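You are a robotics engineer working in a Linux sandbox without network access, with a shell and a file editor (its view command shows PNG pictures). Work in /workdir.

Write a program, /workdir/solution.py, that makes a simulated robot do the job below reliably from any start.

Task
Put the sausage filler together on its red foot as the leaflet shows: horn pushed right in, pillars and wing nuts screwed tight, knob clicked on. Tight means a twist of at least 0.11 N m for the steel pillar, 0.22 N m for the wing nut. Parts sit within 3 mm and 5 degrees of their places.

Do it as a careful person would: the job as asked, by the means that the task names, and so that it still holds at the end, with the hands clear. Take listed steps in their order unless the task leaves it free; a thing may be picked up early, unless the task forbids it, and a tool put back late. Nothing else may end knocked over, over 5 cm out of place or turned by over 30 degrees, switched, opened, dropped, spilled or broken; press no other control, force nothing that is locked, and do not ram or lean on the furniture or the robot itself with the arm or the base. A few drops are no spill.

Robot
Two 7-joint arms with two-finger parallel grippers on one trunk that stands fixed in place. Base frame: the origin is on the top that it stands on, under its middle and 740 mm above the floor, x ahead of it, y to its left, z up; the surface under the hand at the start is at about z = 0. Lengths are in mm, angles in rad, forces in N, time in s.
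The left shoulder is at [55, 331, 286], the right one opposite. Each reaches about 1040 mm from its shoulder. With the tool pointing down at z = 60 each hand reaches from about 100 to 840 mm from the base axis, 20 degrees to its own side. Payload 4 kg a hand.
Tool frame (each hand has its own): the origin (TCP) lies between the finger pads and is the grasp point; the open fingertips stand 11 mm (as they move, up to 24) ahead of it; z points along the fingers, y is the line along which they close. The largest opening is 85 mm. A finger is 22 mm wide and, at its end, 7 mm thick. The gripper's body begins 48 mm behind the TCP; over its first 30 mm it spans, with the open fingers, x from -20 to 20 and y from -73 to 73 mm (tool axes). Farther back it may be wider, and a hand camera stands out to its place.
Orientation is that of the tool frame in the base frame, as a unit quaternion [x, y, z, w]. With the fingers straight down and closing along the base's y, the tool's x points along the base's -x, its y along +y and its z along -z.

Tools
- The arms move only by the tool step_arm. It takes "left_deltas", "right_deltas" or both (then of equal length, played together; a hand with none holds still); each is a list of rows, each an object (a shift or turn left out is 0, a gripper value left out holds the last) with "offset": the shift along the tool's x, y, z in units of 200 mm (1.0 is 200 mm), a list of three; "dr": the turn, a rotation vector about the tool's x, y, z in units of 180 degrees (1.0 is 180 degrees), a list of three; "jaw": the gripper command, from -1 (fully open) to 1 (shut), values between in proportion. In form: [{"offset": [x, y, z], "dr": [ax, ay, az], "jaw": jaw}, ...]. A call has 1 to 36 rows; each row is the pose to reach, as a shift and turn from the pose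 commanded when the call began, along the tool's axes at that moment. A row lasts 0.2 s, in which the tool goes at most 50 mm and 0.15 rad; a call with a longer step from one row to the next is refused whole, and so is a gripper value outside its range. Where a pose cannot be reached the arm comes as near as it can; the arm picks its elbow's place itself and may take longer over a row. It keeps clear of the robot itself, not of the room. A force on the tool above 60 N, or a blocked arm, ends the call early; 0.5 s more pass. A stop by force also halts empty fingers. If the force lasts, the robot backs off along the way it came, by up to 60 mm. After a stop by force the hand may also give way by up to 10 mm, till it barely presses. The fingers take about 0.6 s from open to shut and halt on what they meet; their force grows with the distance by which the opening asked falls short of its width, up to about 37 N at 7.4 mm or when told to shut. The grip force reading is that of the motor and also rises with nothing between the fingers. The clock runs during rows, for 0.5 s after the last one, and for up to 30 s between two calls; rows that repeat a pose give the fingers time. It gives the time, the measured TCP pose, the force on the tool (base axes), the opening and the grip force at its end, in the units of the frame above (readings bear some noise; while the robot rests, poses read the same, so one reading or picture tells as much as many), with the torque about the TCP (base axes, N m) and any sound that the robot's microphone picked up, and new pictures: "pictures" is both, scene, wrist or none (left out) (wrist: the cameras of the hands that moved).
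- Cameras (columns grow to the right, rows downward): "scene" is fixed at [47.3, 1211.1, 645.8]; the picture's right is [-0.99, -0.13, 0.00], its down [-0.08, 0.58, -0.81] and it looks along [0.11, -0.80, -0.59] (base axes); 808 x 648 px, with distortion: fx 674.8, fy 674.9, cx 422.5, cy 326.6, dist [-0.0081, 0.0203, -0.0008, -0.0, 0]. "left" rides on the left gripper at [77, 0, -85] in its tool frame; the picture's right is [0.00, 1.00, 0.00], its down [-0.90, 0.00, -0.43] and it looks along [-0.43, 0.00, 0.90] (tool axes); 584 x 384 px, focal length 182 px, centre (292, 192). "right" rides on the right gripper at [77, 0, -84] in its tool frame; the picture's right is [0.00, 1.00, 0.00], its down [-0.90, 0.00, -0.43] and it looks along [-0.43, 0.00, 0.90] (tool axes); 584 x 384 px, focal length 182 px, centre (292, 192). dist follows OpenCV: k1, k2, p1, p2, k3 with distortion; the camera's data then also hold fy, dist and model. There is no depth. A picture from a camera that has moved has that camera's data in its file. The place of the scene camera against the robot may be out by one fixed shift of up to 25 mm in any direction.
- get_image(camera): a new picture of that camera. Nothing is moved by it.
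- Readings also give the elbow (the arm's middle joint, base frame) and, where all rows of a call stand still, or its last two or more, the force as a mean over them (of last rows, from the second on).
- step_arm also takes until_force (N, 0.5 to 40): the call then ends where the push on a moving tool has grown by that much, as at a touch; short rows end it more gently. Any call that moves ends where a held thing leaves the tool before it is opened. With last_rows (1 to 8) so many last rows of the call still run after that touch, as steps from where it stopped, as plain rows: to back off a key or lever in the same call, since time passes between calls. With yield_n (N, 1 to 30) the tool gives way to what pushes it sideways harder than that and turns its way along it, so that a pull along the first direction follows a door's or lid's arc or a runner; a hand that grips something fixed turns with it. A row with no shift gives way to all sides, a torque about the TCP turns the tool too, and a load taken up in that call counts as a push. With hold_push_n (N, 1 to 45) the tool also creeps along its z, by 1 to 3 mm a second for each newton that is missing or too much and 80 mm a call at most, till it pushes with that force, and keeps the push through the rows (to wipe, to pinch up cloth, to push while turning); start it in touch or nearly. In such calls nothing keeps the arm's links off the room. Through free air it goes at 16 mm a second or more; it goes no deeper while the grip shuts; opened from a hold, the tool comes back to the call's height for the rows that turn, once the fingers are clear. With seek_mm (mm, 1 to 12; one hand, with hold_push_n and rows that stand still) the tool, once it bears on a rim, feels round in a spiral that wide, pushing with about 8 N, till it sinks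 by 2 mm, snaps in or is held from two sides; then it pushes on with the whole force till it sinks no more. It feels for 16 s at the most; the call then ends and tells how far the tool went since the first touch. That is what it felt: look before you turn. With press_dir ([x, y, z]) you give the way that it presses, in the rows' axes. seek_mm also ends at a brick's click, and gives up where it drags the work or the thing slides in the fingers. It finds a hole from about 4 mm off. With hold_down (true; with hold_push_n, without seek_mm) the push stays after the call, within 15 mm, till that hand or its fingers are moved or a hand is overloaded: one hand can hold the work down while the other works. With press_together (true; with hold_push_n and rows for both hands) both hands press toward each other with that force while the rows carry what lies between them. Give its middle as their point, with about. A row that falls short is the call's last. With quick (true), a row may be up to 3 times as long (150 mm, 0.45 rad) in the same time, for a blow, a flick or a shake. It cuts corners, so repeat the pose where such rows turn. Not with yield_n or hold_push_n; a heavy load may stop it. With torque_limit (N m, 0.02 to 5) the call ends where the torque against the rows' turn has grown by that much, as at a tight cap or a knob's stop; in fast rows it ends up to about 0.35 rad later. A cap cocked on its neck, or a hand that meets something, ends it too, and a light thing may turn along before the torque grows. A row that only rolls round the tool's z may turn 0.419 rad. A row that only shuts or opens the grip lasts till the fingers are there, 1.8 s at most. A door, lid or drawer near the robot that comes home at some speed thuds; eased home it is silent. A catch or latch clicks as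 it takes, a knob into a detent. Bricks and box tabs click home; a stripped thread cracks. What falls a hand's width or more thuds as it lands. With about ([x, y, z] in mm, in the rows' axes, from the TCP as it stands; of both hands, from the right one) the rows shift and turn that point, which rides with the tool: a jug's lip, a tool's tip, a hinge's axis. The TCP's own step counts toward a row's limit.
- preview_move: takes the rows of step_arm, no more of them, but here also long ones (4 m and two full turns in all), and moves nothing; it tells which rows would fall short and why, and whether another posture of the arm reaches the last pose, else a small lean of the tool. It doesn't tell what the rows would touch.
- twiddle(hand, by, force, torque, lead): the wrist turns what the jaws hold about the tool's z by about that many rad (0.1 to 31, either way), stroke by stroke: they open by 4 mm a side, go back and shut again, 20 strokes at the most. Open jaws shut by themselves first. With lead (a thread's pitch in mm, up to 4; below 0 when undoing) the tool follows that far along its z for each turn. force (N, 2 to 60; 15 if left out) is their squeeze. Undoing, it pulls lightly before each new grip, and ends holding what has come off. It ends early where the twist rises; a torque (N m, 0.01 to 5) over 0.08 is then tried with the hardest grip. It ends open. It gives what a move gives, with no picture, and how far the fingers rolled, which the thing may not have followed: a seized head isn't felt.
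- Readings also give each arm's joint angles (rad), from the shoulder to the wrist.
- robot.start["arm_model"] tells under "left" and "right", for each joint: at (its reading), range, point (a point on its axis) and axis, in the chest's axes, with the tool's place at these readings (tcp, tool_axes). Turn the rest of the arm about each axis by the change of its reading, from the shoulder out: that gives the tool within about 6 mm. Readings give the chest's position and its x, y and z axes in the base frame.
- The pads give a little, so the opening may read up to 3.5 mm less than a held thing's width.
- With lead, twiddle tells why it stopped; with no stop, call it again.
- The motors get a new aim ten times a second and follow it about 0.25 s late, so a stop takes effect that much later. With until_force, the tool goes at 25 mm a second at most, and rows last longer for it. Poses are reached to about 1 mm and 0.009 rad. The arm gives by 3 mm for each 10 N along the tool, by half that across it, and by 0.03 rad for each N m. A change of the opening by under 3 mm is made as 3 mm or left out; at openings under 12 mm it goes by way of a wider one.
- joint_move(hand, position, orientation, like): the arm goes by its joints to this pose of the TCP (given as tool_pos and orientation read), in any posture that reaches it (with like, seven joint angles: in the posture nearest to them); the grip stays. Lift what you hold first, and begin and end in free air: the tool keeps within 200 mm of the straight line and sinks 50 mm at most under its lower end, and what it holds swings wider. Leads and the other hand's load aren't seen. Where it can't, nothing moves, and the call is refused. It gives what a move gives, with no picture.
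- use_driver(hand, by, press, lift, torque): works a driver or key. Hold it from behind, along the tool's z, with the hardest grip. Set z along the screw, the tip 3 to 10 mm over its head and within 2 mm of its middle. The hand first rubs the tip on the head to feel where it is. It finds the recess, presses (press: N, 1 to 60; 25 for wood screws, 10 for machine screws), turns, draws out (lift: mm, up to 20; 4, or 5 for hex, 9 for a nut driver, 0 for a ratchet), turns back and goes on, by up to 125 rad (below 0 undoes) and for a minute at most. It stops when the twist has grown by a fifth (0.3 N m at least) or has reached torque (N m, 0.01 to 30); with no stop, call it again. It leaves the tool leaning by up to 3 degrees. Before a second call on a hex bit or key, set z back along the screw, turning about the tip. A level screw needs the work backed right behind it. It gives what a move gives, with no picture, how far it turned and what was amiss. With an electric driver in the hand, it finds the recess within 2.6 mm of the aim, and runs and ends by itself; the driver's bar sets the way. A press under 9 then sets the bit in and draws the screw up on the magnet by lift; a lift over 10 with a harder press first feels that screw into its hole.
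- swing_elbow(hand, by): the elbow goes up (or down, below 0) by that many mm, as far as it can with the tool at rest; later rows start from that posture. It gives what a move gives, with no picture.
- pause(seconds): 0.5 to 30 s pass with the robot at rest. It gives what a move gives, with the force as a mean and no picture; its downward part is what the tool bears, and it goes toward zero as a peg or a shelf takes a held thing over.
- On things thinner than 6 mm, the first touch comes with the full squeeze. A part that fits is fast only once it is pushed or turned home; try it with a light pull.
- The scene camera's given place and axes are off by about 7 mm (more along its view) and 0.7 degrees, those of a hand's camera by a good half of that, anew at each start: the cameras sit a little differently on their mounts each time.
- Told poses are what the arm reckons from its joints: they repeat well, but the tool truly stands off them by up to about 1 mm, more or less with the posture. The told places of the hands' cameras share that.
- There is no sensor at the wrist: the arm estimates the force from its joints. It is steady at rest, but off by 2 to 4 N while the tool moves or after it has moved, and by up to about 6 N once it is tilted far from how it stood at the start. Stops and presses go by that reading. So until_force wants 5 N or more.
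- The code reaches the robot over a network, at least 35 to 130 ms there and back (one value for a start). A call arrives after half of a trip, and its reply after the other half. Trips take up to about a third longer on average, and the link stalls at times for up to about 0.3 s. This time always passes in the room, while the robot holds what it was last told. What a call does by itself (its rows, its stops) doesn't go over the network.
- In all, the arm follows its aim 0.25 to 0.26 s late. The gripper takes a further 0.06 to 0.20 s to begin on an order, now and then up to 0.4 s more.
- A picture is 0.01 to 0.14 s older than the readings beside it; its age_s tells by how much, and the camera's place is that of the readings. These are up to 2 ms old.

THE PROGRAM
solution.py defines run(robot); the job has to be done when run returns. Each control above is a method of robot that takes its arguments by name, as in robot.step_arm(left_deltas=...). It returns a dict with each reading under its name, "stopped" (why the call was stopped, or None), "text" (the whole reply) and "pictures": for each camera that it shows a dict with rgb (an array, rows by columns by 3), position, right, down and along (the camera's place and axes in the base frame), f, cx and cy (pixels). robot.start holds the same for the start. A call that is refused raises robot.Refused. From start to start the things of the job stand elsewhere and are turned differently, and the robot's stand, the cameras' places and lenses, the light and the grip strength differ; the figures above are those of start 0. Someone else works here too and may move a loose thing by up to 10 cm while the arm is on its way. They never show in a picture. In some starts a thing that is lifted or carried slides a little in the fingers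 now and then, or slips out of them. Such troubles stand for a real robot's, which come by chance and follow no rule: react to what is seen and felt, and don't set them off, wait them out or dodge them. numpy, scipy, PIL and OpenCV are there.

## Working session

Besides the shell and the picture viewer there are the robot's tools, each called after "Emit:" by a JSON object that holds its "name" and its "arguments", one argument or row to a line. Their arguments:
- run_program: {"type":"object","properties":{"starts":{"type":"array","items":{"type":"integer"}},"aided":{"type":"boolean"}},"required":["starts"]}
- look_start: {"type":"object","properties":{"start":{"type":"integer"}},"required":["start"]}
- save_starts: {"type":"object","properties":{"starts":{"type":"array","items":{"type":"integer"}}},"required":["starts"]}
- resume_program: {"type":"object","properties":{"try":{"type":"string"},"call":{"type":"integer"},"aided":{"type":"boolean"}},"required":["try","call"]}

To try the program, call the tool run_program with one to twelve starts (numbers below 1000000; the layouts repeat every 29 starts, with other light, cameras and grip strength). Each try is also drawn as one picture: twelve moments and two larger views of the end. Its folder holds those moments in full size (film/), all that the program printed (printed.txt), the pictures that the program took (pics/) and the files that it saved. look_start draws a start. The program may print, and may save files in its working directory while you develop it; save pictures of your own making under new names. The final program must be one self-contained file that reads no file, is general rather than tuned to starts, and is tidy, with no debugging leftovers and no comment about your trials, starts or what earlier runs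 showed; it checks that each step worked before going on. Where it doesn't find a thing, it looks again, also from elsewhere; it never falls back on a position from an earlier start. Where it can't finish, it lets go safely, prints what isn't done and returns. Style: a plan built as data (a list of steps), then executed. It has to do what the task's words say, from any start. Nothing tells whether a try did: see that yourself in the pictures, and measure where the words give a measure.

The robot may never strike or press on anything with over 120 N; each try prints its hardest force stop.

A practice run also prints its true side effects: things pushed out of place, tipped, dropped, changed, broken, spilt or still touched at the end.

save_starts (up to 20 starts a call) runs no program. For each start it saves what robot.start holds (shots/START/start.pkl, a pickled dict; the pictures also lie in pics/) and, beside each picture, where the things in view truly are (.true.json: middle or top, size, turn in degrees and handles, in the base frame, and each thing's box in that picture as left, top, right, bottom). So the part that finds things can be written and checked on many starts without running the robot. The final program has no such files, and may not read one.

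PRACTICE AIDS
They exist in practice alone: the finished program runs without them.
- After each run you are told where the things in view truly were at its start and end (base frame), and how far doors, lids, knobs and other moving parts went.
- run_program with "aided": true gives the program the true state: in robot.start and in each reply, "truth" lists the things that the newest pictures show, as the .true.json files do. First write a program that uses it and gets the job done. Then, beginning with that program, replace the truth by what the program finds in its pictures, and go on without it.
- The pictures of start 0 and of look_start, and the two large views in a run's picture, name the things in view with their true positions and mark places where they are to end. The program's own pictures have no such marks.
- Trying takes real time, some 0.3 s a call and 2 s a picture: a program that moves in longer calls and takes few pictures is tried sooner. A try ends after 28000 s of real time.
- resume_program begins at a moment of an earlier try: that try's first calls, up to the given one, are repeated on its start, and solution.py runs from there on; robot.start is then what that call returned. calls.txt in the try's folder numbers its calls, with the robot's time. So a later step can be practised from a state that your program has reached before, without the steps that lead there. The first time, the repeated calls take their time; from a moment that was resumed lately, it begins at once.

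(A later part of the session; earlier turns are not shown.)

Emit:
{"name": "run_program", "arguments": {
  "starts": [31,32,33,34,64,36,37,38,39,40,41,42],
  "aided": true
}}

```text
start 31: the program ran to its end; ended at 50 s after 53 calls; force stops 0; side effects: none; picture: runs/031_start31/film.png
truly, at the start (base frame, mm): orange seal ring middle [302.0, -291.0, 4.0], turned 140.0 degrees; steel barrel middle [162.0, -394.0, 45.0], turned -155.0 degrees; white piston middle [391.0, -197.0, 66.0], turned 45.0 degrees; red crossbar middle [86.0, 117.0, 7.0], turned 172.0 degrees; rubber buffer middle [189.0, -151.0, 7.0], turned 143.0 degrees; white filling horn middle [375.0, 28.0, 13.0], turned -78.0 degrees; steel pillar middle [198.0, -9.0, 88.0], turned -51.0 degrees; steel pillar middle [245.0, 29.0, 88.0], turned -51.0 degrees; wing nut middle [223.0, 109.0, 11.0], turned -56.0 degrees; wing nut middle [401.0, 147.0, 11.0], turned -139.0 degrees; wooden push knob middle [541.0, -329.0, 17.0], turned 80.0 degrees; green resistor block middle [364.0, -496.0, 11.0], turned -87.0 degrees; sausage filler leaflet middle [583.0, -43.0, 133.0], turned -79.0 degrees; blue link middle [302.0, -497.0, 8.0], turned -87.0 degrees; blue link middle [357.0, -580.0, 8.0], turned -94.0 degrees; blue link middle [295.0, -577.0, 8.0], turned -89.0 degrees
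truly, at the end (base frame, mm): orange seal ring middle [302.0, -291.0, 4.0], turned 140.0 degrees; steel barrel middle [162.0, -394.0, 45.0], turned -155.0 degrees; white piston middle [391.0, -197.0, 66.0], turned 45.0 degrees; red crossbar middle [86.0, 117.0, 7.0], turned 172.0 degrees; rubber buffer middle [189.0, -151.0, 7.0], turned 143.0 degrees; white filling horn middle [375.0, 28.0, 13.0], turned -78.0 degrees; steel pillar middle [198.0, -9.0, 88.0], turned -51.0 degrees; steel pillar middle [245.0, 29.0, 88.0], turned -51.0 degrees; wing nut middle [223.0, 109.0, 11.0], turned -56.0 degrees; wing nut middle [401.0, 147.0, 11.0], turned -139.0 degrees; wooden push knob middle [541.0, -329.0, 17.0], turned 80.0 degrees; biltong box leaflet middle [201.0, 715.0, 133.0], turned 90.0 degrees; biltong box frame middle [492.0, 595.0, 112.0], turned 90.0 degrees; blue link middle [235.0, -580.0, 8.0], turned -87.0 degrees; blue link middle [295.0, -577.0, 8.0], turned -89.0 degrees; blue link middle [240.0, -495.0, 8.0], turned -94.0 degrees
keys ['stopped', 'text', 't', 'chest position', 'chest axes', 'truth', 'pictures', 'arm_model']

start 32: the program ran to its end; ended at 48 s after 53 calls; force stops 0; side effects: none; picture: runs/031_start32/film.png
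truly, at the start (base frame, mm): orange seal ring middle [216.0, 244.0, 4.0], turned 46.0 degrees; steel barrel middle [96.0, 225.0, 45.0], turned 84.0 degrees; white piston middle [187.0, 444.0, 66.0], turned 154.0 degrees; red crossbar middle [85.0, 546.0, 7.0], turned 113.0 degrees; rubber buffer middle [425.0, 395.0, 7.0], turned 69.0 degrees; white filling horn middle [324.0, 608.0, 13.0], turned -93.0 degrees; steel pillar middle [281.0, 524.0, 88.0], turned -77.0 degrees; steel pillar middle [339.0, 538.0, 88.0], turned -77.0 degrees; wing nut middle [200.0, 573.0, 11.0], turned 111.0 degrees; wing nut middle [287.0, 675.0, 11.0], turned -150.0 degrees; wooden push knob middle [266.0, 95.0, 17.0], turned -130.0 degrees; green resistor block middle [364.0, 4.0, 11.0], turned -87.0 degrees; blue link middle [302.0, 3.0, 8.0], turned -87.0 degrees; blue link middle [357.0, -80.0, 8.0], turned -94.0 degrees; white back panel middle [332.0, 825.0, 112.0], turned 90.0 degrees; blue link middle [295.0, -77.0, 8.0], turned -89.0 degrees
truly, at the end (base frame, mm): orange seal ring middle [216.0, 244.0, 4.0], turned 46.0 degrees; steel barrel middle [96.0, 225.0, 45.0], turned 84.0 degrees; white piston middle [187.0, 444.0, 66.0], turned 154.0 degrees; red crossbar middle [85.0, 546.0, 7.0], turned 113.0 degrees; rubber buffer middle [425.0, 395.0, 7.0], turned 69.0 degrees; white filling horn middle [324.0, 608.0, 13.0], turned -93.0 degrees; steel pillar middle [281.0, 524.0, 88.0], turned -77.0 degrees; steel pillar middle [339.0, 538.0, 88.0], turned -77.0 degrees; wing nut middle [200.0, 573.0, 11.0], turned 111.0 degrees; wing nut middle [287.0, 675.0, 11.0], turned -150.0 degrees; wooden push knob middle [266.0, 95.0, 17.0], turned -130.0 degrees; white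 back panel middle [332.0, 825.0, 112.0], turned 90.0 degrees; clear front panel middle [372.0, 825.0, 112.0], turned 90.0 degrees; notched end panel middle [412.0, 825.0, 112.0], turned 90.0 degrees; notched end panel middle [452.0, 825.0, 112.0], turned 90.0 degrees; panel rack middle [390.0, 825.0, 21.0], turned 90.0 degrees
keys ['stopped', 'text', 't', 'chest position', 'chest axes', 'truth', 'pictures', 'arm_model']

start 33: the program ran to its end; ended at 51 s after 53 calls; force stops 0; side effects: none; picture: runs/031_start33/film.png
truly, at the start (base frame, mm): orange seal ring middle [197.0, 292.0, 4.0], turned 155.0 degrees; steel barrel middle [50.0, 183.0, 45.0], turned -124.0 degrees; white piston middle [222.0, 431.0, 66.0], turned -15.0 degrees; red crossbar middle [90.0, 507.0, 7.0], turned 73.0 degrees; rubber buffer middle [339.0, 181.0, 7.0], turned 149.0 degrees; white filling horn middle [235.0, 624.0, 13.0], turned -94.0 degrees; steel pillar middle [332.0, 532.0, 88.0], turned -90.0 degrees; steel pillar middle [392.0, 531.0, 88.0], turned -90.0 degrees; wing nut middle [288.0, 681.0, 11.0], turned -130.0 degrees; wing nut middle [406.0, 701.0, 11.0], turned -167.0 degrees; wooden push knob middle [398.0, 163.0, 17.0], turned -85.0 degrees; white back panel middle [332.0, 825.0, 112.0], turned 90.0 degrees; clear front panel middle [372.0, 825.0, 112.0], turned 90.0 degrees; notched end panel middle [412.0, 825.0, 112.0], turned 90.0 degrees; green resistor block middle [364.0, 4.0, 11.0], turned -87.0 degrees; blue link middle [302.0, 3.0, 8.0], turned -87.0 degrees
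truly, at the end (base frame, mm): orange seal ring middle [197.0, 292.0, 4.0], turned 155.0 degrees; steel barrel middle [50.0, 183.0, 45.0], turned -124.0 degrees; white piston middle [222.0, 431.0, 66.0], turned -15.0 degrees; red crossbar middle [90.0, 507.0, 7.0], turned 73.0 degrees; rubber buffer middle [339.0, 181.0, 7.0], turned 149.0 degrees; white filling horn middle [235.0, 624.0, 13.0], turned -94.0 degrees; steel pillar middle [332.0, 532.0, 88.0], turned -90.0 degrees; steel pillar middle [392.0, 531.0, 88.0], turned -90.0 degrees; wing nut middle [288.0, 681.0, 11.0], turned -130.0 degrees; wing nut middle [406.0, 701.0, 11.0], turned -167.0 degrees; wooden push knob middle [398.0, 163.0, 17.0], turned -85.0 degrees; white back panel middle [332.0, 825.0, 112.0], turned 90.0 degrees; clear front panel middle [372.0, 825.0, 112.0], turned 90.0 degrees; notched end panel middle [412.0, 825.0, 112.0], turned 90.0 degrees; notched end panel middle [452.0, 825.0, 112.0], turned 90.0 degrees; panel rack middle [390.0, 825.0, 21.0], turned 90.0 degrees
keys ['stopped', 'text', 't', 'chest position', 'chest axes', 'truth', 'pictures', 'arm_model']

start 34: the program ran to its end; ended at 45 s after 52 calls; force stops 1, the hardest at 66 N; side effects: none; picture: runs/031_start34/film.png
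truly, at the start (base frame, mm): orange seal ring middle [163.0, -337.0, 4.0], turned 77.0 degrees; steel barrel middle [352.0, -378.0, 45.0], turned 4.0 degrees; white piston middle [195.0, -426.0, 66.0], turned -49.0 degrees; red crossbar middle [93.0, -118.0, 7.0], turned 143.0 degrees; rubber buffer middle [179.0, -552.0, 7.0], turned -41.0 degrees; white filling horn middle [269.0, 0.0, 13.0], turned -88.0 degrees; steel pillar middle [296.0, -67.0, 88.0], turned -88.0 degrees; steel pillar middle [356.0, -65.0, 88.0], turned -88.0 degrees; wing nut middle [207.0, 94.0, 11.0], turned -106.0 degrees; wing nut middle [351.0, 51.0, 11.0], turned -9.0 degrees; wooden push knob middle [447.0, -522.0, 17.0], turned 50.0 degrees; sausage filler leaflet middle [542.0, -222.0, 133.0], turned -95.0 degrees; green resistor block middle [364.0, -596.0, 11.0], turned -87.0 degrees; blue link middle [302.0, -597.0, 8.0], turned -87.0 degrees; notched end panel middle [452.0, 225.0, 112.0], turned 90.0 degrees; blue link middle [240.0, -595.0, 8.0], turned -94.0 degrees
truly, at the end (base frame, mm): orange seal ring middle [163.0, -337.0, 4.0], turned 77.0 degrees; steel barrel middle [352.0, -378.0, 45.0], turned 4.0 degrees; white piston middle [195.0, -426.0, 66.0], turned -49.0 degrees; red crossbar middle [93.0, -118.0, 7.0], turned 143.0 degrees; rubber buffer middle [179.0, -552.0, 7.0], turned -41.0 degrees; white filling horn middle [269.0, 0.0, 13.0], turned -88.0 degrees; steel pillar middle [296.0, -67.0, 88.0], turned -88.0 degrees; steel pillar middle [356.0, -65.0, 88.0], turned -88.0 degrees; wing nut middle [207.0, 94.0, 11.0], turned -106.0 degrees; wing nut middle [351.0, 51.0, 11.0], turned -9.0 degrees; wooden push knob middle [447.0, -522.0, 17.0],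 turned 50.0 degrees; biltong box leaflet middle [202.0, 615.0, 133.0], turned 90.0 degrees; blue link middle [240.0, -595.0, 8.0], turned -94.0 degrees; blue link middle [302.0, -597.0, 8.0], turned -87.0 degrees; blue link middle [235.0, -680.0, 8.0], turned -87.0 degrees; blue link middle [295.0, -677.0, 8.0], turned -89.0 degrees
keys ['stopped', 'text', 't', 'chest position', 'chest axes', 'truth', 'pictures', 'arm_model']
FLY short [ 289.1 -657.2  -44.9] None
FLY short [ 101.  -142.5   -1.7] stopped in row 30 (left hand): the force on the tool passed its limit at 66 N (the readings are from after the stop) (hand on the other arm); the commanded pose is now the measured one
short 0 [ 101.  -142.5   -1.7]
short 1 [120.6 -73.4  -1.3]

start 64: the program ran to its end; ended at 46 s after 52 calls; force stops 0; side effects: none; picture: runs/031_start64/film.png
truly, at the start (base frame, mm): orange seal ring middle [350.0, -174.0, 4.0], turned -66.0 degrees; steel barrel middle [182.0, 3.0, 45.0], turned -58.0 degrees; white piston middle [350.0, -59.0, 66.0], turned -83.0 degrees; red crossbar middle [224.0, 185.0, 7.0], turned 80.0 degrees; rubber buffer middle [431.0, 51.0, 7.0], turned -4.0 degrees; white filling horn middle [270.0, 323.0, 13.0], turned -125.0 degrees; steel pillar middle [352.0, 219.0, 88.0], turned -94.0 degrees; steel pillar middle [411.0, 215.0, 88.0], turned -94.0 degrees; wing nut middle [173.0, 397.0, 11.0], turned 56.0 degrees; wing nut middle [374.0, 378.0, 11.0], turned 58.0 degrees; wooden push knob middle [457.0, -257.0, 17.0], turned 73.0 degrees; sausage filler leaflet middle [575.0, 25.0, 133.0], turned -90.0 degrees; green resistor block middle [364.0, -296.0, 11.0], turned -87.0 degrees; pillar block middle [381.0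, 217.0, 13.0], turned -4.0 degrees; blue link middle [302.0, -297.0, 8.0], turned -87.0 degrees; blue link middle [357.0, -380.0, 8.0], turned -94.0 degrees
truly, at the end (base frame, mm): steel barrel middle [182.0, 3.0, 45.0], turned -58.0 degrees; red crossbar middle [224.0, 185.0, 7.0], turned 80.0 degrees; white filling horn middle [270.0, 323.0, 13.0], turned -125.0 degrees; steel pillar middle [352.0, 219.0, 88.0], turned -94.0 degrees; steel pillar middle [411.0, 215.0, 88.0], turned -94.0 degrees; wing nut middle [173.0, 397.0, 11.0], turned 56.0 degrees; wing nut middle [374.0, 378.0, 11.0], turned 58.0 degrees; biltong box leaflet middle [202.0, 915.0, 133.0], turned 90.0 degrees; white back panel middle [332.0, 525.0, 112.0], turned 90.0 degrees; clear front panel middle [372.0, 525.0, 112.0], turned 90.0 degrees; notched end panel middle [412.0, 525.0, 112.0], turned 90.0 degrees; biltong box frame middle [492.0, 795.0, 112.0], turned 90.0 degrees; notched end panel middle [452.0, 525.0, 112.0], turned 90.0 degrees; panel rack middle [390.0, 525.0, 21.0], turned 90.0 degrees
keys ['stopped', 'text', 't', 'chest position', 'chest axes', 'truth', 'pictures', 'arm_model']

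start 36: the program ran to its end; ended at 42 s after 52 calls; force stops 0; side effects: none; picture: runs/031_start36/film.png
truly, at the start (base frame, mm): orange seal ring middle [166.0, -176.0, 4.0], turned -114.0 degrees; steel barrel middle [127.0, -25.0, 45.0], turned 123.0 degrees; white piston middle [398.0, -223.0, 66.0], turned -36.0 degrees; red crossbar middle [182.0, 127.0, 7.0], turned 97.0 degrees; rubber buffer middle [424.0, -92.0, 7.0], turned 13.0 degrees; white filling horn middle [382.0, 174.0, 13.0], turned -77.0 degrees; steel pillar middle [341.0, 91.0, 88.0], turned -94.0 degrees; steel pillar middle [401.0, 86.0, 88.0], turned -94.0 degrees; wing nut middle [297.0, 234.0, 11.0], turned 70.0 degrees; wing nut middle [439.0, 245.0, 11.0], turned 77.0 degrees; wooden push knob middle [401.0, -313.0, 17.0], turned 4.0 degrees; green resistor block middle [364.0, -446.0, 11.0], turned -87.0 degrees; sausage filler leaflet middle [571.0, 28.0, 133.0], turned -89.0 degrees; blue link middle [302.0, -447.0, 8.0], turned -87.0 degrees; blue link middle [357.0, -530.0, 8.0], turned -94.0 degrees; blue link middle [240.0, -445.0, 8.0], turned -94.0 degrees
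truly, at the end (base frame, mm): orange seal ring middle [166.0, -176.0, 4.0], turned -114.0 degrees; steel barrel middle [127.0, -25.0, 45.0], turned 123.0 degrees; red crossbar middle [182.0, 127.0, 7.0], turned 97.0 degrees; rubber buffer middle [424.0, -92.0, 7.0], turned 13.0 degrees; white filling horn middle [382.0, 174.0, 13.0], turned -77.0 degrees; steel pillar middle [341.0, 91.0, 88.0], turned -94.0 degrees; steel pillar middle [401.0, 86.0, 88.0], turned -94.0 degrees; wing nut middle [297.0, 234.0, 11.0], turned 70.0 degrees; wing nut middle [439.0, 245.0, 11.0], turned 77.0 degrees; wooden push knob middle [401.0, -313.0, 17.0], turned 4.0 degrees; biltong box leaflet middle [201.0, 765.0, 133.0], turned 90.0 degrees; biltong box frame middle [492.0, 645.0, 112.0], turned 90.0 degrees; blue link middle [235.0, -530.0, 8.0], turned -87.0 degrees; blue link middle [295.0, -527.0, 8.0], turned -89.0 degrees; blue link middle [357.0, -530.0, 8.0], turned -94.0 degrees; white back panel middle [332.0, 375.0, 112.0], turned 90.0 degrees
keys ['stopped', 'text', 't', 'chest position', 'chest axes', 'truth', 'pictures', 'arm_model']

start 37: the program ran to its end; ended at 49 s after 53 calls; force stops 0; side effects: none; picture: runs/031_start37/film.png
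truly, at the start (base frame, mm): orange seal ring middle [185.0, 217.0, 4.0], turned 114.0 degrees; steel barrel middle [298.0, 126.0, 45.0], turned -130.0 degrees; white piston middle [175.0, 122.0, 66.0], turned 133.0 degrees; red crossbar middle [145.0, 405.0, 7.0], turned 97.0 degrees; rubber buffer middle [524.0, 67.0, 7.0], turned -145.0 degrees; white filling horn middle [340.0, 647.0, 13.0], turned -119.0 degrees; steel pillar middle [272.0, 530.0, 88.0], turned -106.0 degrees; steel pillar middle [330.0, 514.0, 88.0], turned -106.0 degrees; wing nut middle [206.0, 609.0, 11.0], turned 125.0 degrees; wing nut middle [241.0, 710.0, 11.0], turned -30.0 degrees; wooden push knob middle [449.0, 155.0, 17.0], turned 152.0 degrees; white back panel middle [332.0, 825.0, 112.0], turned 90.0 degrees; clear front panel middle [372.0, 825.0, 112.0], turned 90.0 degrees; notched end panel middle [412.0, 825.0, 112.0], turned 90.0 degrees; green resistor block middle [364.0, 4.0, 11.0], turned -87.0 degrees; blue link middle [302.0, 3.0, 8.0], turned -87.0 degrees
truly, at the end (base frame, mm): orange seal ring middle [185.0, 217.0, 4.0], turned 114.0 degrees; steel barrel middle [298.0, 126.0, 45.0], turned -130.0 degrees; white piston middle [175.0, 122.0, 66.0], turned 133.0 degrees; red crossbar middle [145.0, 405.0, 7.0], turned 97.0 degrees; rubber buffer middle [524.0, 67.0, 7.0], turned -145.0 degrees; white filling horn middle [340.0, 647.0, 13.0], turned -119.0 degrees; steel pillar middle [272.0, 530.0, 88.0], turned -106.0 degrees; steel pillar middle [330.0, 514.0, 88.0], turned -106.0 degrees; wing nut middle [206.0, 609.0, 11.0], turned 125.0 degrees; wing nut middle [241.0, 710.0, 11.0], turned -30.0 degrees; wooden push knob middle [449.0, 155.0, 17.0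], turned 152.0 degrees; white back panel middle [332.0, 825.0, 112.0], turned 90.0 degrees; clear front panel middle [372.0, 825.0, 112.0], turned 90.0 degrees; notched end panel middle [412.0, 825.0, 112.0], turned 90.0 degrees; notched end panel middle [452.0, 825.0, 112.0], turned 90.0 degrees; panel rack middle [390.0, 825.0, 21.0], turned 90.0 degrees
keys ['stopped', 'text', 't', 'chest position', 'chest axes', 'truth', 'pictures', 'arm_model']

start 38: the program ran to its end; ended at 48 s after 53 calls; force stops 0; side effects: none; picture: runs/031_start38/film.png
truly, at the start (base frame, mm): orange seal ring middle [189.0, -29.0, 4.0], turned -140.0 degrees; steel barrel middle [340.0, -12.0, 45.0], turned 85.0 degrees; white piston middle [449.0, 226.0, 66.0], turned -161.0 degrees; red crossbar middle [113.0, 184.0, 7.0], turned -23.0 degrees; rubber buffer middle [430.0, 119.0, 7.0], turned -127.0 degrees; white filling horn middle [239.0, 353.0, 13.0], turned -59.0 degrees; steel pillar middle [342.0, 323.0, 88.0], turned -96.0 degrees; steel pillar middle [401.0, 317.0, 88.0], turned -96.0 degrees; wing nut middle [253.0, 498.0, 11.0], turned 59.0 degrees; wing nut middle [317.0, 487.0, 11.0], turned 62.0 degrees; wooden push knob middle [366.0, -112.0, 17.0], turned 99.0 degrees; notched end panel middle [412.0, 625.0, 112.0], turned 90.0 degrees; notched end panel middle [452.0, 625.0, 112.0], turned 90.0 degrees; clear front panel middle [372.0, 625.0, 112.0], turned 90.0 degrees; white back panel middle [332.0, 625.0, 112.0], turned 90.0 degrees; sausage filler leaflet middle [607.0, 167.0, 133.0], turned -86.0 degrees
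truly, at the end (base frame, mm): orange seal ring middle [189.0, -29.0, 4.0], turned -140.0 degrees; steel barrel middle [340.0, -12.0, 45.0], turned 85.0 degrees; white piston middle [449.0, 226.0, 66.0], turned -161.0 degrees; red crossbar middle [113.0, 184.0, 7.0], turned -23.0 degrees; rubber buffer middle [430.0, 119.0, 7.0], turned -127.0 degrees; white filling horn middle [239.0, 353.0, 13.0], turned -59.0 degrees; steel pillar middle [342.0, 323.0, 88.0], turned -96.0 degrees; steel pillar middle [401.0, 317.0, 88.0], turned -96.0 degrees; wing nut middle [253.0, 498.0, 11.0], turned 59.0 degrees; wing nut middle [317.0, 487.0, 11.0], turned 62.0 degrees; wooden push knob middle [366.0, -112.0, 17.0], turned 99.0 degrees; white back panel middle [332.0, 625.0, 112.0], turned 90.0 degrees; clear front panel middle [372.0, 625.0, 112.0], turned 90.0 degrees; notched end panel middle [412.0, 625.0, 112.0], turned 90.0 degrees; notched end panel middle [452.0, 625.0, 112.0], turned 90.0 degrees; panel rack middle [390.0, 625.0, 21.0], turned 90.0 degrees
keys ['stopped', 'text', 't', 'chest position', 'chest axes', 'truth', 'pictures', 'arm_model']

start 39: the program ran to its end; ended at 50 s after 53 calls; force stops 0; side effects: none; picture: runs/031_start39/film.png
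truly, at the start (base frame, mm): steel barrel middle [332.0, 91.0, 45.0], turned 12.0 degrees; white piston middle [179.0, 349.0, 66.0], turned -65.0 degrees; red crossbar middle [87.0, 702.0, 7.0], turned 36.0 degrees; rubber buffer middle [220.0, 194.0, 7.0], turned 174.0 degrees; white filling horn middle [312.0, 611.0, 13.0], turned -87.0 degrees; steel pillar middle [199.0, 507.0, 88.0], turned -71.0 degrees; steel pillar middle [255.0, 526.0, 88.0], turned -71.0 degrees; wing nut middle [128.0, 581.0, 11.0], turned 80.0 degrees; wing nut middle [354.0, 674.0, 11.0], turned -16.0 degrees; wooden push knob middle [298.0, 163.0, 17.0], turned 178.0 degrees; green resistor block middle [364.0, 4.0, 11.0], turned -87.0 degrees; blue link middle [302.0, 3.0, 8.0], turned -87.0 degrees; blue link middle [357.0, -80.0, 8.0], turned -94.0 degrees; blue link middle [240.0, 5.0, 8.0], turned -94.0 degrees; blue link middle [295.0, -77.0, 8.0], turned -89.0 degrees; sausage filler leaflet middle [497.0, 435.0, 133.0], turned -93.0 degrees
truly, at the end (base frame, mm): steel barrel middle [332.0, 91.0, 45.0], turned 12.0 degrees; white piston middle [179.0, 349.0, 66.0], turned -65.0 degrees; red crossbar middle [87.0, 702.0, 7.0], turned 36.0 degrees; rubber buffer middle [220.0, 194.0, 7.0], turned 174.0 degrees; white filling horn middle [312.0, 611.0, 13.0], turned -87.0 degrees; steel pillar middle [199.0, 507.0, 88.0], turned -71.0 degrees; steel pillar middle [255.0, 526.0, 88.0], turned -71.0 degrees; wing nut middle [128.0, 581.0, 11.0], turned 80.0 degrees; wing nut middle [354.0, 674.0, 11.0], turned -16.0 degrees; wooden push knob middle [298.0, 163.0, 17.0], turned 178.0 degrees; white back panel middle [332.0, 825.0, 112.0], turned 90.0 degrees; clear front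 panel middle [372.0, 825.0, 112.0], turned 90.0 degrees; notched end panel middle [412.0, 825.0, 112.0], turned 90.0 degrees; notched end panel middle [452.0, 825.0, 112.0], turned 90.0 degrees; panel rack middle [390.0, 825.0, 21.0], turned 90.0 degrees; pillar block middle [227.0, 516.0, 13.0], turned 19.0 degrees
keys ['stopped', 'text', 't', 'chest position', 'chest axes', 'truth', 'pictures', 'arm_model']

start 40: the program ran to its end; ended at 49 s after 53 calls; force stops 0; side effects: none; picture: runs/031_start40/film.png
truly, at the start (base frame, mm): orange seal ring middle [166.0, 167.0, 4.0], turned -130.0 degrees; steel barrel middle [122.0, 510.0, 45.0], turned -165.0 degrees; white piston middle [37.0, 212.0, 66.0], turned -18.0 degrees; red crossbar middle [203.0, 449.0, 7.0], turned -95.0 degrees; rubber buffer middle [221.0, 261.0, 7.0], turned 162.0 degrees; white filling horn middle [285.0, 612.0, 13.0], turned -104.0 degrees; steel pillar middle [305.0, 517.0, 88.0], turned -82.0 degrees; steel pillar middle [364.0, 526.0, 88.0], turned -82.0 degrees; wing nut middle [179.0, 643.0, 11.0], turned 51.0 degrees; wing nut middle [348.0, 675.0, 11.0], turned -86.0 degrees; wooden push knob middle [414.0, 222.0, 17.0], turned 146.0 degrees; green resistor block middle [364.0, 4.0, 11.0], turned -87.0 degrees; white back panel middle [332.0, 825.0, 112.0], turned 90.0 degrees; blue link middle [302.0, 3.0, 8.0], turned -87.0 degrees; blue link middle [357.0, -80.0, 8.0], turned -94.0 degrees; blue link middle [295.0, -77.0, 8.0], turned -89.0 degrees
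truly, at the end (base frame, mm): orange seal ring middle [166.0, 167.0, 4.0], turned -130.0 degrees; steel barrel middle [122.0, 510.0, 45.0], turned -165.0 degrees; white piston middle [37.0, 212.0, 66.0], turned -18.0 degrees; red crossbar middle [203.0, 449.0, 7.0], turned -95.0 degrees; rubber buffer middle [221.0, 261.0, 7.0], turned 162.0 degrees; white filling horn middle [285.0, 612.0, 13.0], turned -104.0 degrees; steel pillar middle [305.0, 517.0, 88.0], turned -82.0 degrees; steel pillar middle [364.0, 526.0, 88.0], turned -82.0 degrees; wing nut middle [179.0, 643.0, 11.0], turned 51.0 degrees; wing nut middle [348.0, 675.0, 11.0], turned -86.0 degrees; wooden push knob middle [414.0, 222.0, 17.0], turned 146.0 degrees; white back panel middle [332.0, 825.0, 112.0], turned 90.0 degrees; clear front panel middle [372.0, 825.0, 112.0], turned 90.0 degrees; notched end panel middle [412.0, 825.0, 112.0], turned 90.0 degrees; notched end panel middle [452.0, 825.0, 112.0], turned 90.0 degrees; panel rack middle [390.0, 825.0, 21.0], turned 90.0 degrees
keys ['stopped', 'text', 't', 'chest position', 'chest axes', 'truth', 'pictures', 'arm_model']

start 41: the program ran to its end; ended at 48 s after 52 calls; force stops 0; side effects: none; picture: runs/031_start41/film.png
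truly, at the start (base frame, mm): orange seal ring middle [143.0, -87.0, 4.0], turned -82.0 degrees; steel barrel middle [124.0, 58.0, 45.0], turned -129.0 degrees; white piston middle [254.0, -111.0, 66.0], turned -85.0 degrees; red crossbar middle [167.0, 294.0, 7.0], turned -89.0 degrees; rubber buffer middle [328.0, -100.0, 7.0], turned 166.0 degrees; white filling horn middle [258.0, 336.0, 13.0], turned -86.0 degrees; steel pillar middle [341.0, 227.0, 88.0], turned -79.0 degrees; steel pillar middle [400.0, 238.0, 88.0], turned -79.0 degrees; wing nut middle [262.0, 397.0, 11.0], turned 116.0 degrees; wing nut middle [515.0, 370.0, 11.0], turned -148.0 degrees; wooden push knob middle [377.0, -191.0, 17.0], turned 120.0 degrees; sausage filler leaflet middle [600.0, 50.0, 133.0], turned -83.0 degrees; pillar block middle [370.0, 232.0, 13.0], turned 11.0 degrees; notched end panel middle [452.0, 525.0, 112.0], turned 90.0 degrees; green resistor block middle [364.0, -296.0, 11.0], turned -87.0 degrees; notched end panel middle [412.0, 525.0, 112.0], turned 90.0 degrees
truly, at the end (base frame, mm): orange seal ring middle [143.0, -87.0, 4.0], turned -82.0 degrees; steel barrel middle [124.0, 58.0, 45.0], turned -129.0 degrees; white piston middle [254.0, -111.0, 66.0], turned -85.0 degrees; red crossbar middle [167.0, 294.0, 7.0], turned -89.0 degrees; white filling horn middle [258.0, 336.0, 13.0], turned -86.0 degrees; steel pillar middle [341.0, 227.0, 88.0], turned -79.0 degrees; steel pillar middle [400.0, 238.0, 88.0], turned -79.0 degrees; wing nut middle [262.0, 397.0, 11.0], turned 116.0 degrees; wing nut middle [515.0, 370.0, 11.0], turned -148.0 degrees; biltong box leaflet middle [202.0, 915.0, 133.0], turned 90.0 degrees; white back panel middle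 [332.0, 525.0, 112.0], turned 90.0 degrees; clear front panel middle [372.0, 525.0, 112.0], turned 90.0 degrees; notched end panel middle [412.0, 525.0, 112.0], turned 90.0 degrees; biltong box frame middle [492.0, 795.0, 112.0], turned 90.0 degrees; notched end panel middle [452.0, 525.0, 112.0], turned 90.0 degrees; panel rack middle [390.0, 525.0, 21.0], turned 90.0 degrees
keys ['stopped', 'text', 't', 'chest position', 'chest axes', 'truth', 'pictures', 'arm_model']

start 42: the program ran to its end; ended at 51 s after 53 calls; force stops 0; side effects: none; picture: runs/031_start42/film.png
truly, at the start (base frame, mm): orange seal ring middle [307.0, -383.0, 4.0], turned -164.0 degrees; steel barrel middle [289.0, -285.0, 45.0], turned -125.0 degrees; white piston middle [150.0, -165.0, 66.0], turned -71.0 degrees; red crossbar middle [159.0, 56.0, 7.0], turned 108.0 degrees; rubber buffer middle [223.0, -129.0, 7.0], turned -128.0 degrees; white filling horn middle [319.0, 108.0, 13.0], turned -100.0 degrees; steel pillar middle [278.0, 35.0, 88.0], turned -91.0 degrees; steel pillar middle [338.0, 33.0, 88.0], turned -91.0 degrees; wing nut middle [306.0, 169.0, 11.0], turned -39.0 degrees; wing nut middle [445.0, 104.0, 11.0], turned -83.0 degrees; wooden push knob middle [370.0, -284.0, 17.0], turned 9.0 degrees; green resistor block middle [364.0, -496.0, 11.0], turned -87.0 degrees; blue link middle [357.0, -580.0, 8.0], turned -94.0 degrees; blue link middle [302.0, -497.0, 8.0], turned -87.0 degrees; blue link middle [295.0, -577.0, 8.0], turned -89.0 degrees; circuit leaflet middle [568.0, -780.0, 133.0], turned -90.0 degrees
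truly, at the end (base frame, mm): orange seal ring middle [307.0, -383.0, 4.0], turned -164.0 degrees; steel barrel middle [289.0, -285.0, 45.0], turned -125.0 degrees; white piston middle [150.0, -165.0, 66.0], turned -71.0 degrees; red crossbar middle [159.0, 56.0, 7.0], turned 108.0 degrees; rubber buffer middle [223.0, -129.0, 7.0], turned -128.0 degrees; white filling horn middle [319.0, 108.0, 13.0], turned -100.0 degrees; steel pillar middle [278.0, 35.0, 88.0], turned -91.0 degrees; steel pillar middle [338.0, 33.0, 88.0], turned -91.0 degrees; wing nut middle [306.0, 169.0, 11.0], turned -39.0 degrees; wing nut middle [445.0, 104.0, 11.0], turned -83.0 degrees; wooden push knob middle [370.0, -284.0, 17.0], turned 9.0 degrees; biltong box leaflet middle [202.0, 715.0, 133.0], turned 90.0 degrees; biltong box frame middle [492.0, 595.0, 112.0], turned 90.0 degrees; blue link middle [235.0, -580.0, 8.0], turned -87.0 degrees; blue link middle [295.0, -577.0, 8.0], turned -89.0 degrees; blue link middle [240.0, -495.0, 8.0], turned -94.0 degrees
keys ['stopped', 'text', 't', 'chest position', 'chest axes', 'truth', 'pictures', 'arm_model']
```

```bash
cd /workdir; ls; ls src dev; wc -l src/* dev/*.py
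```

```text
dev
pics
runs
shots
solution.py
src
start0
dev:
build.py
e1.py
explore_lib.py
geo.py
lib.py
m_foot.py
m_parts.py
out
sheet.py
spy.py
t.py
vis.py
x1.py
x2.py
xlib.py

src:
00_head.py
10_geometry.py
20_parts.py
30_vision.py
40_arm.py
   15 src/00_head.py
  142 src/10_geometry.py
   57 src/20_parts.py
  142 src/30_vision.py
  107 src/40_arm.py
    7 dev/build.py
   24 dev/e1.py
   68 dev/explore_lib.py
   19 dev/geo.py
   18 dev/lib.py
   15 dev/m_foot.py
   38 dev/m_parts.py
   14 dev/sheet.py
   29 dev/spy.py
   10 dev/t.py
   68 dev/vis.py
   18 dev/x1.py
   12 dev/x2.py
   54 dev/xlib.py
  857 total
```

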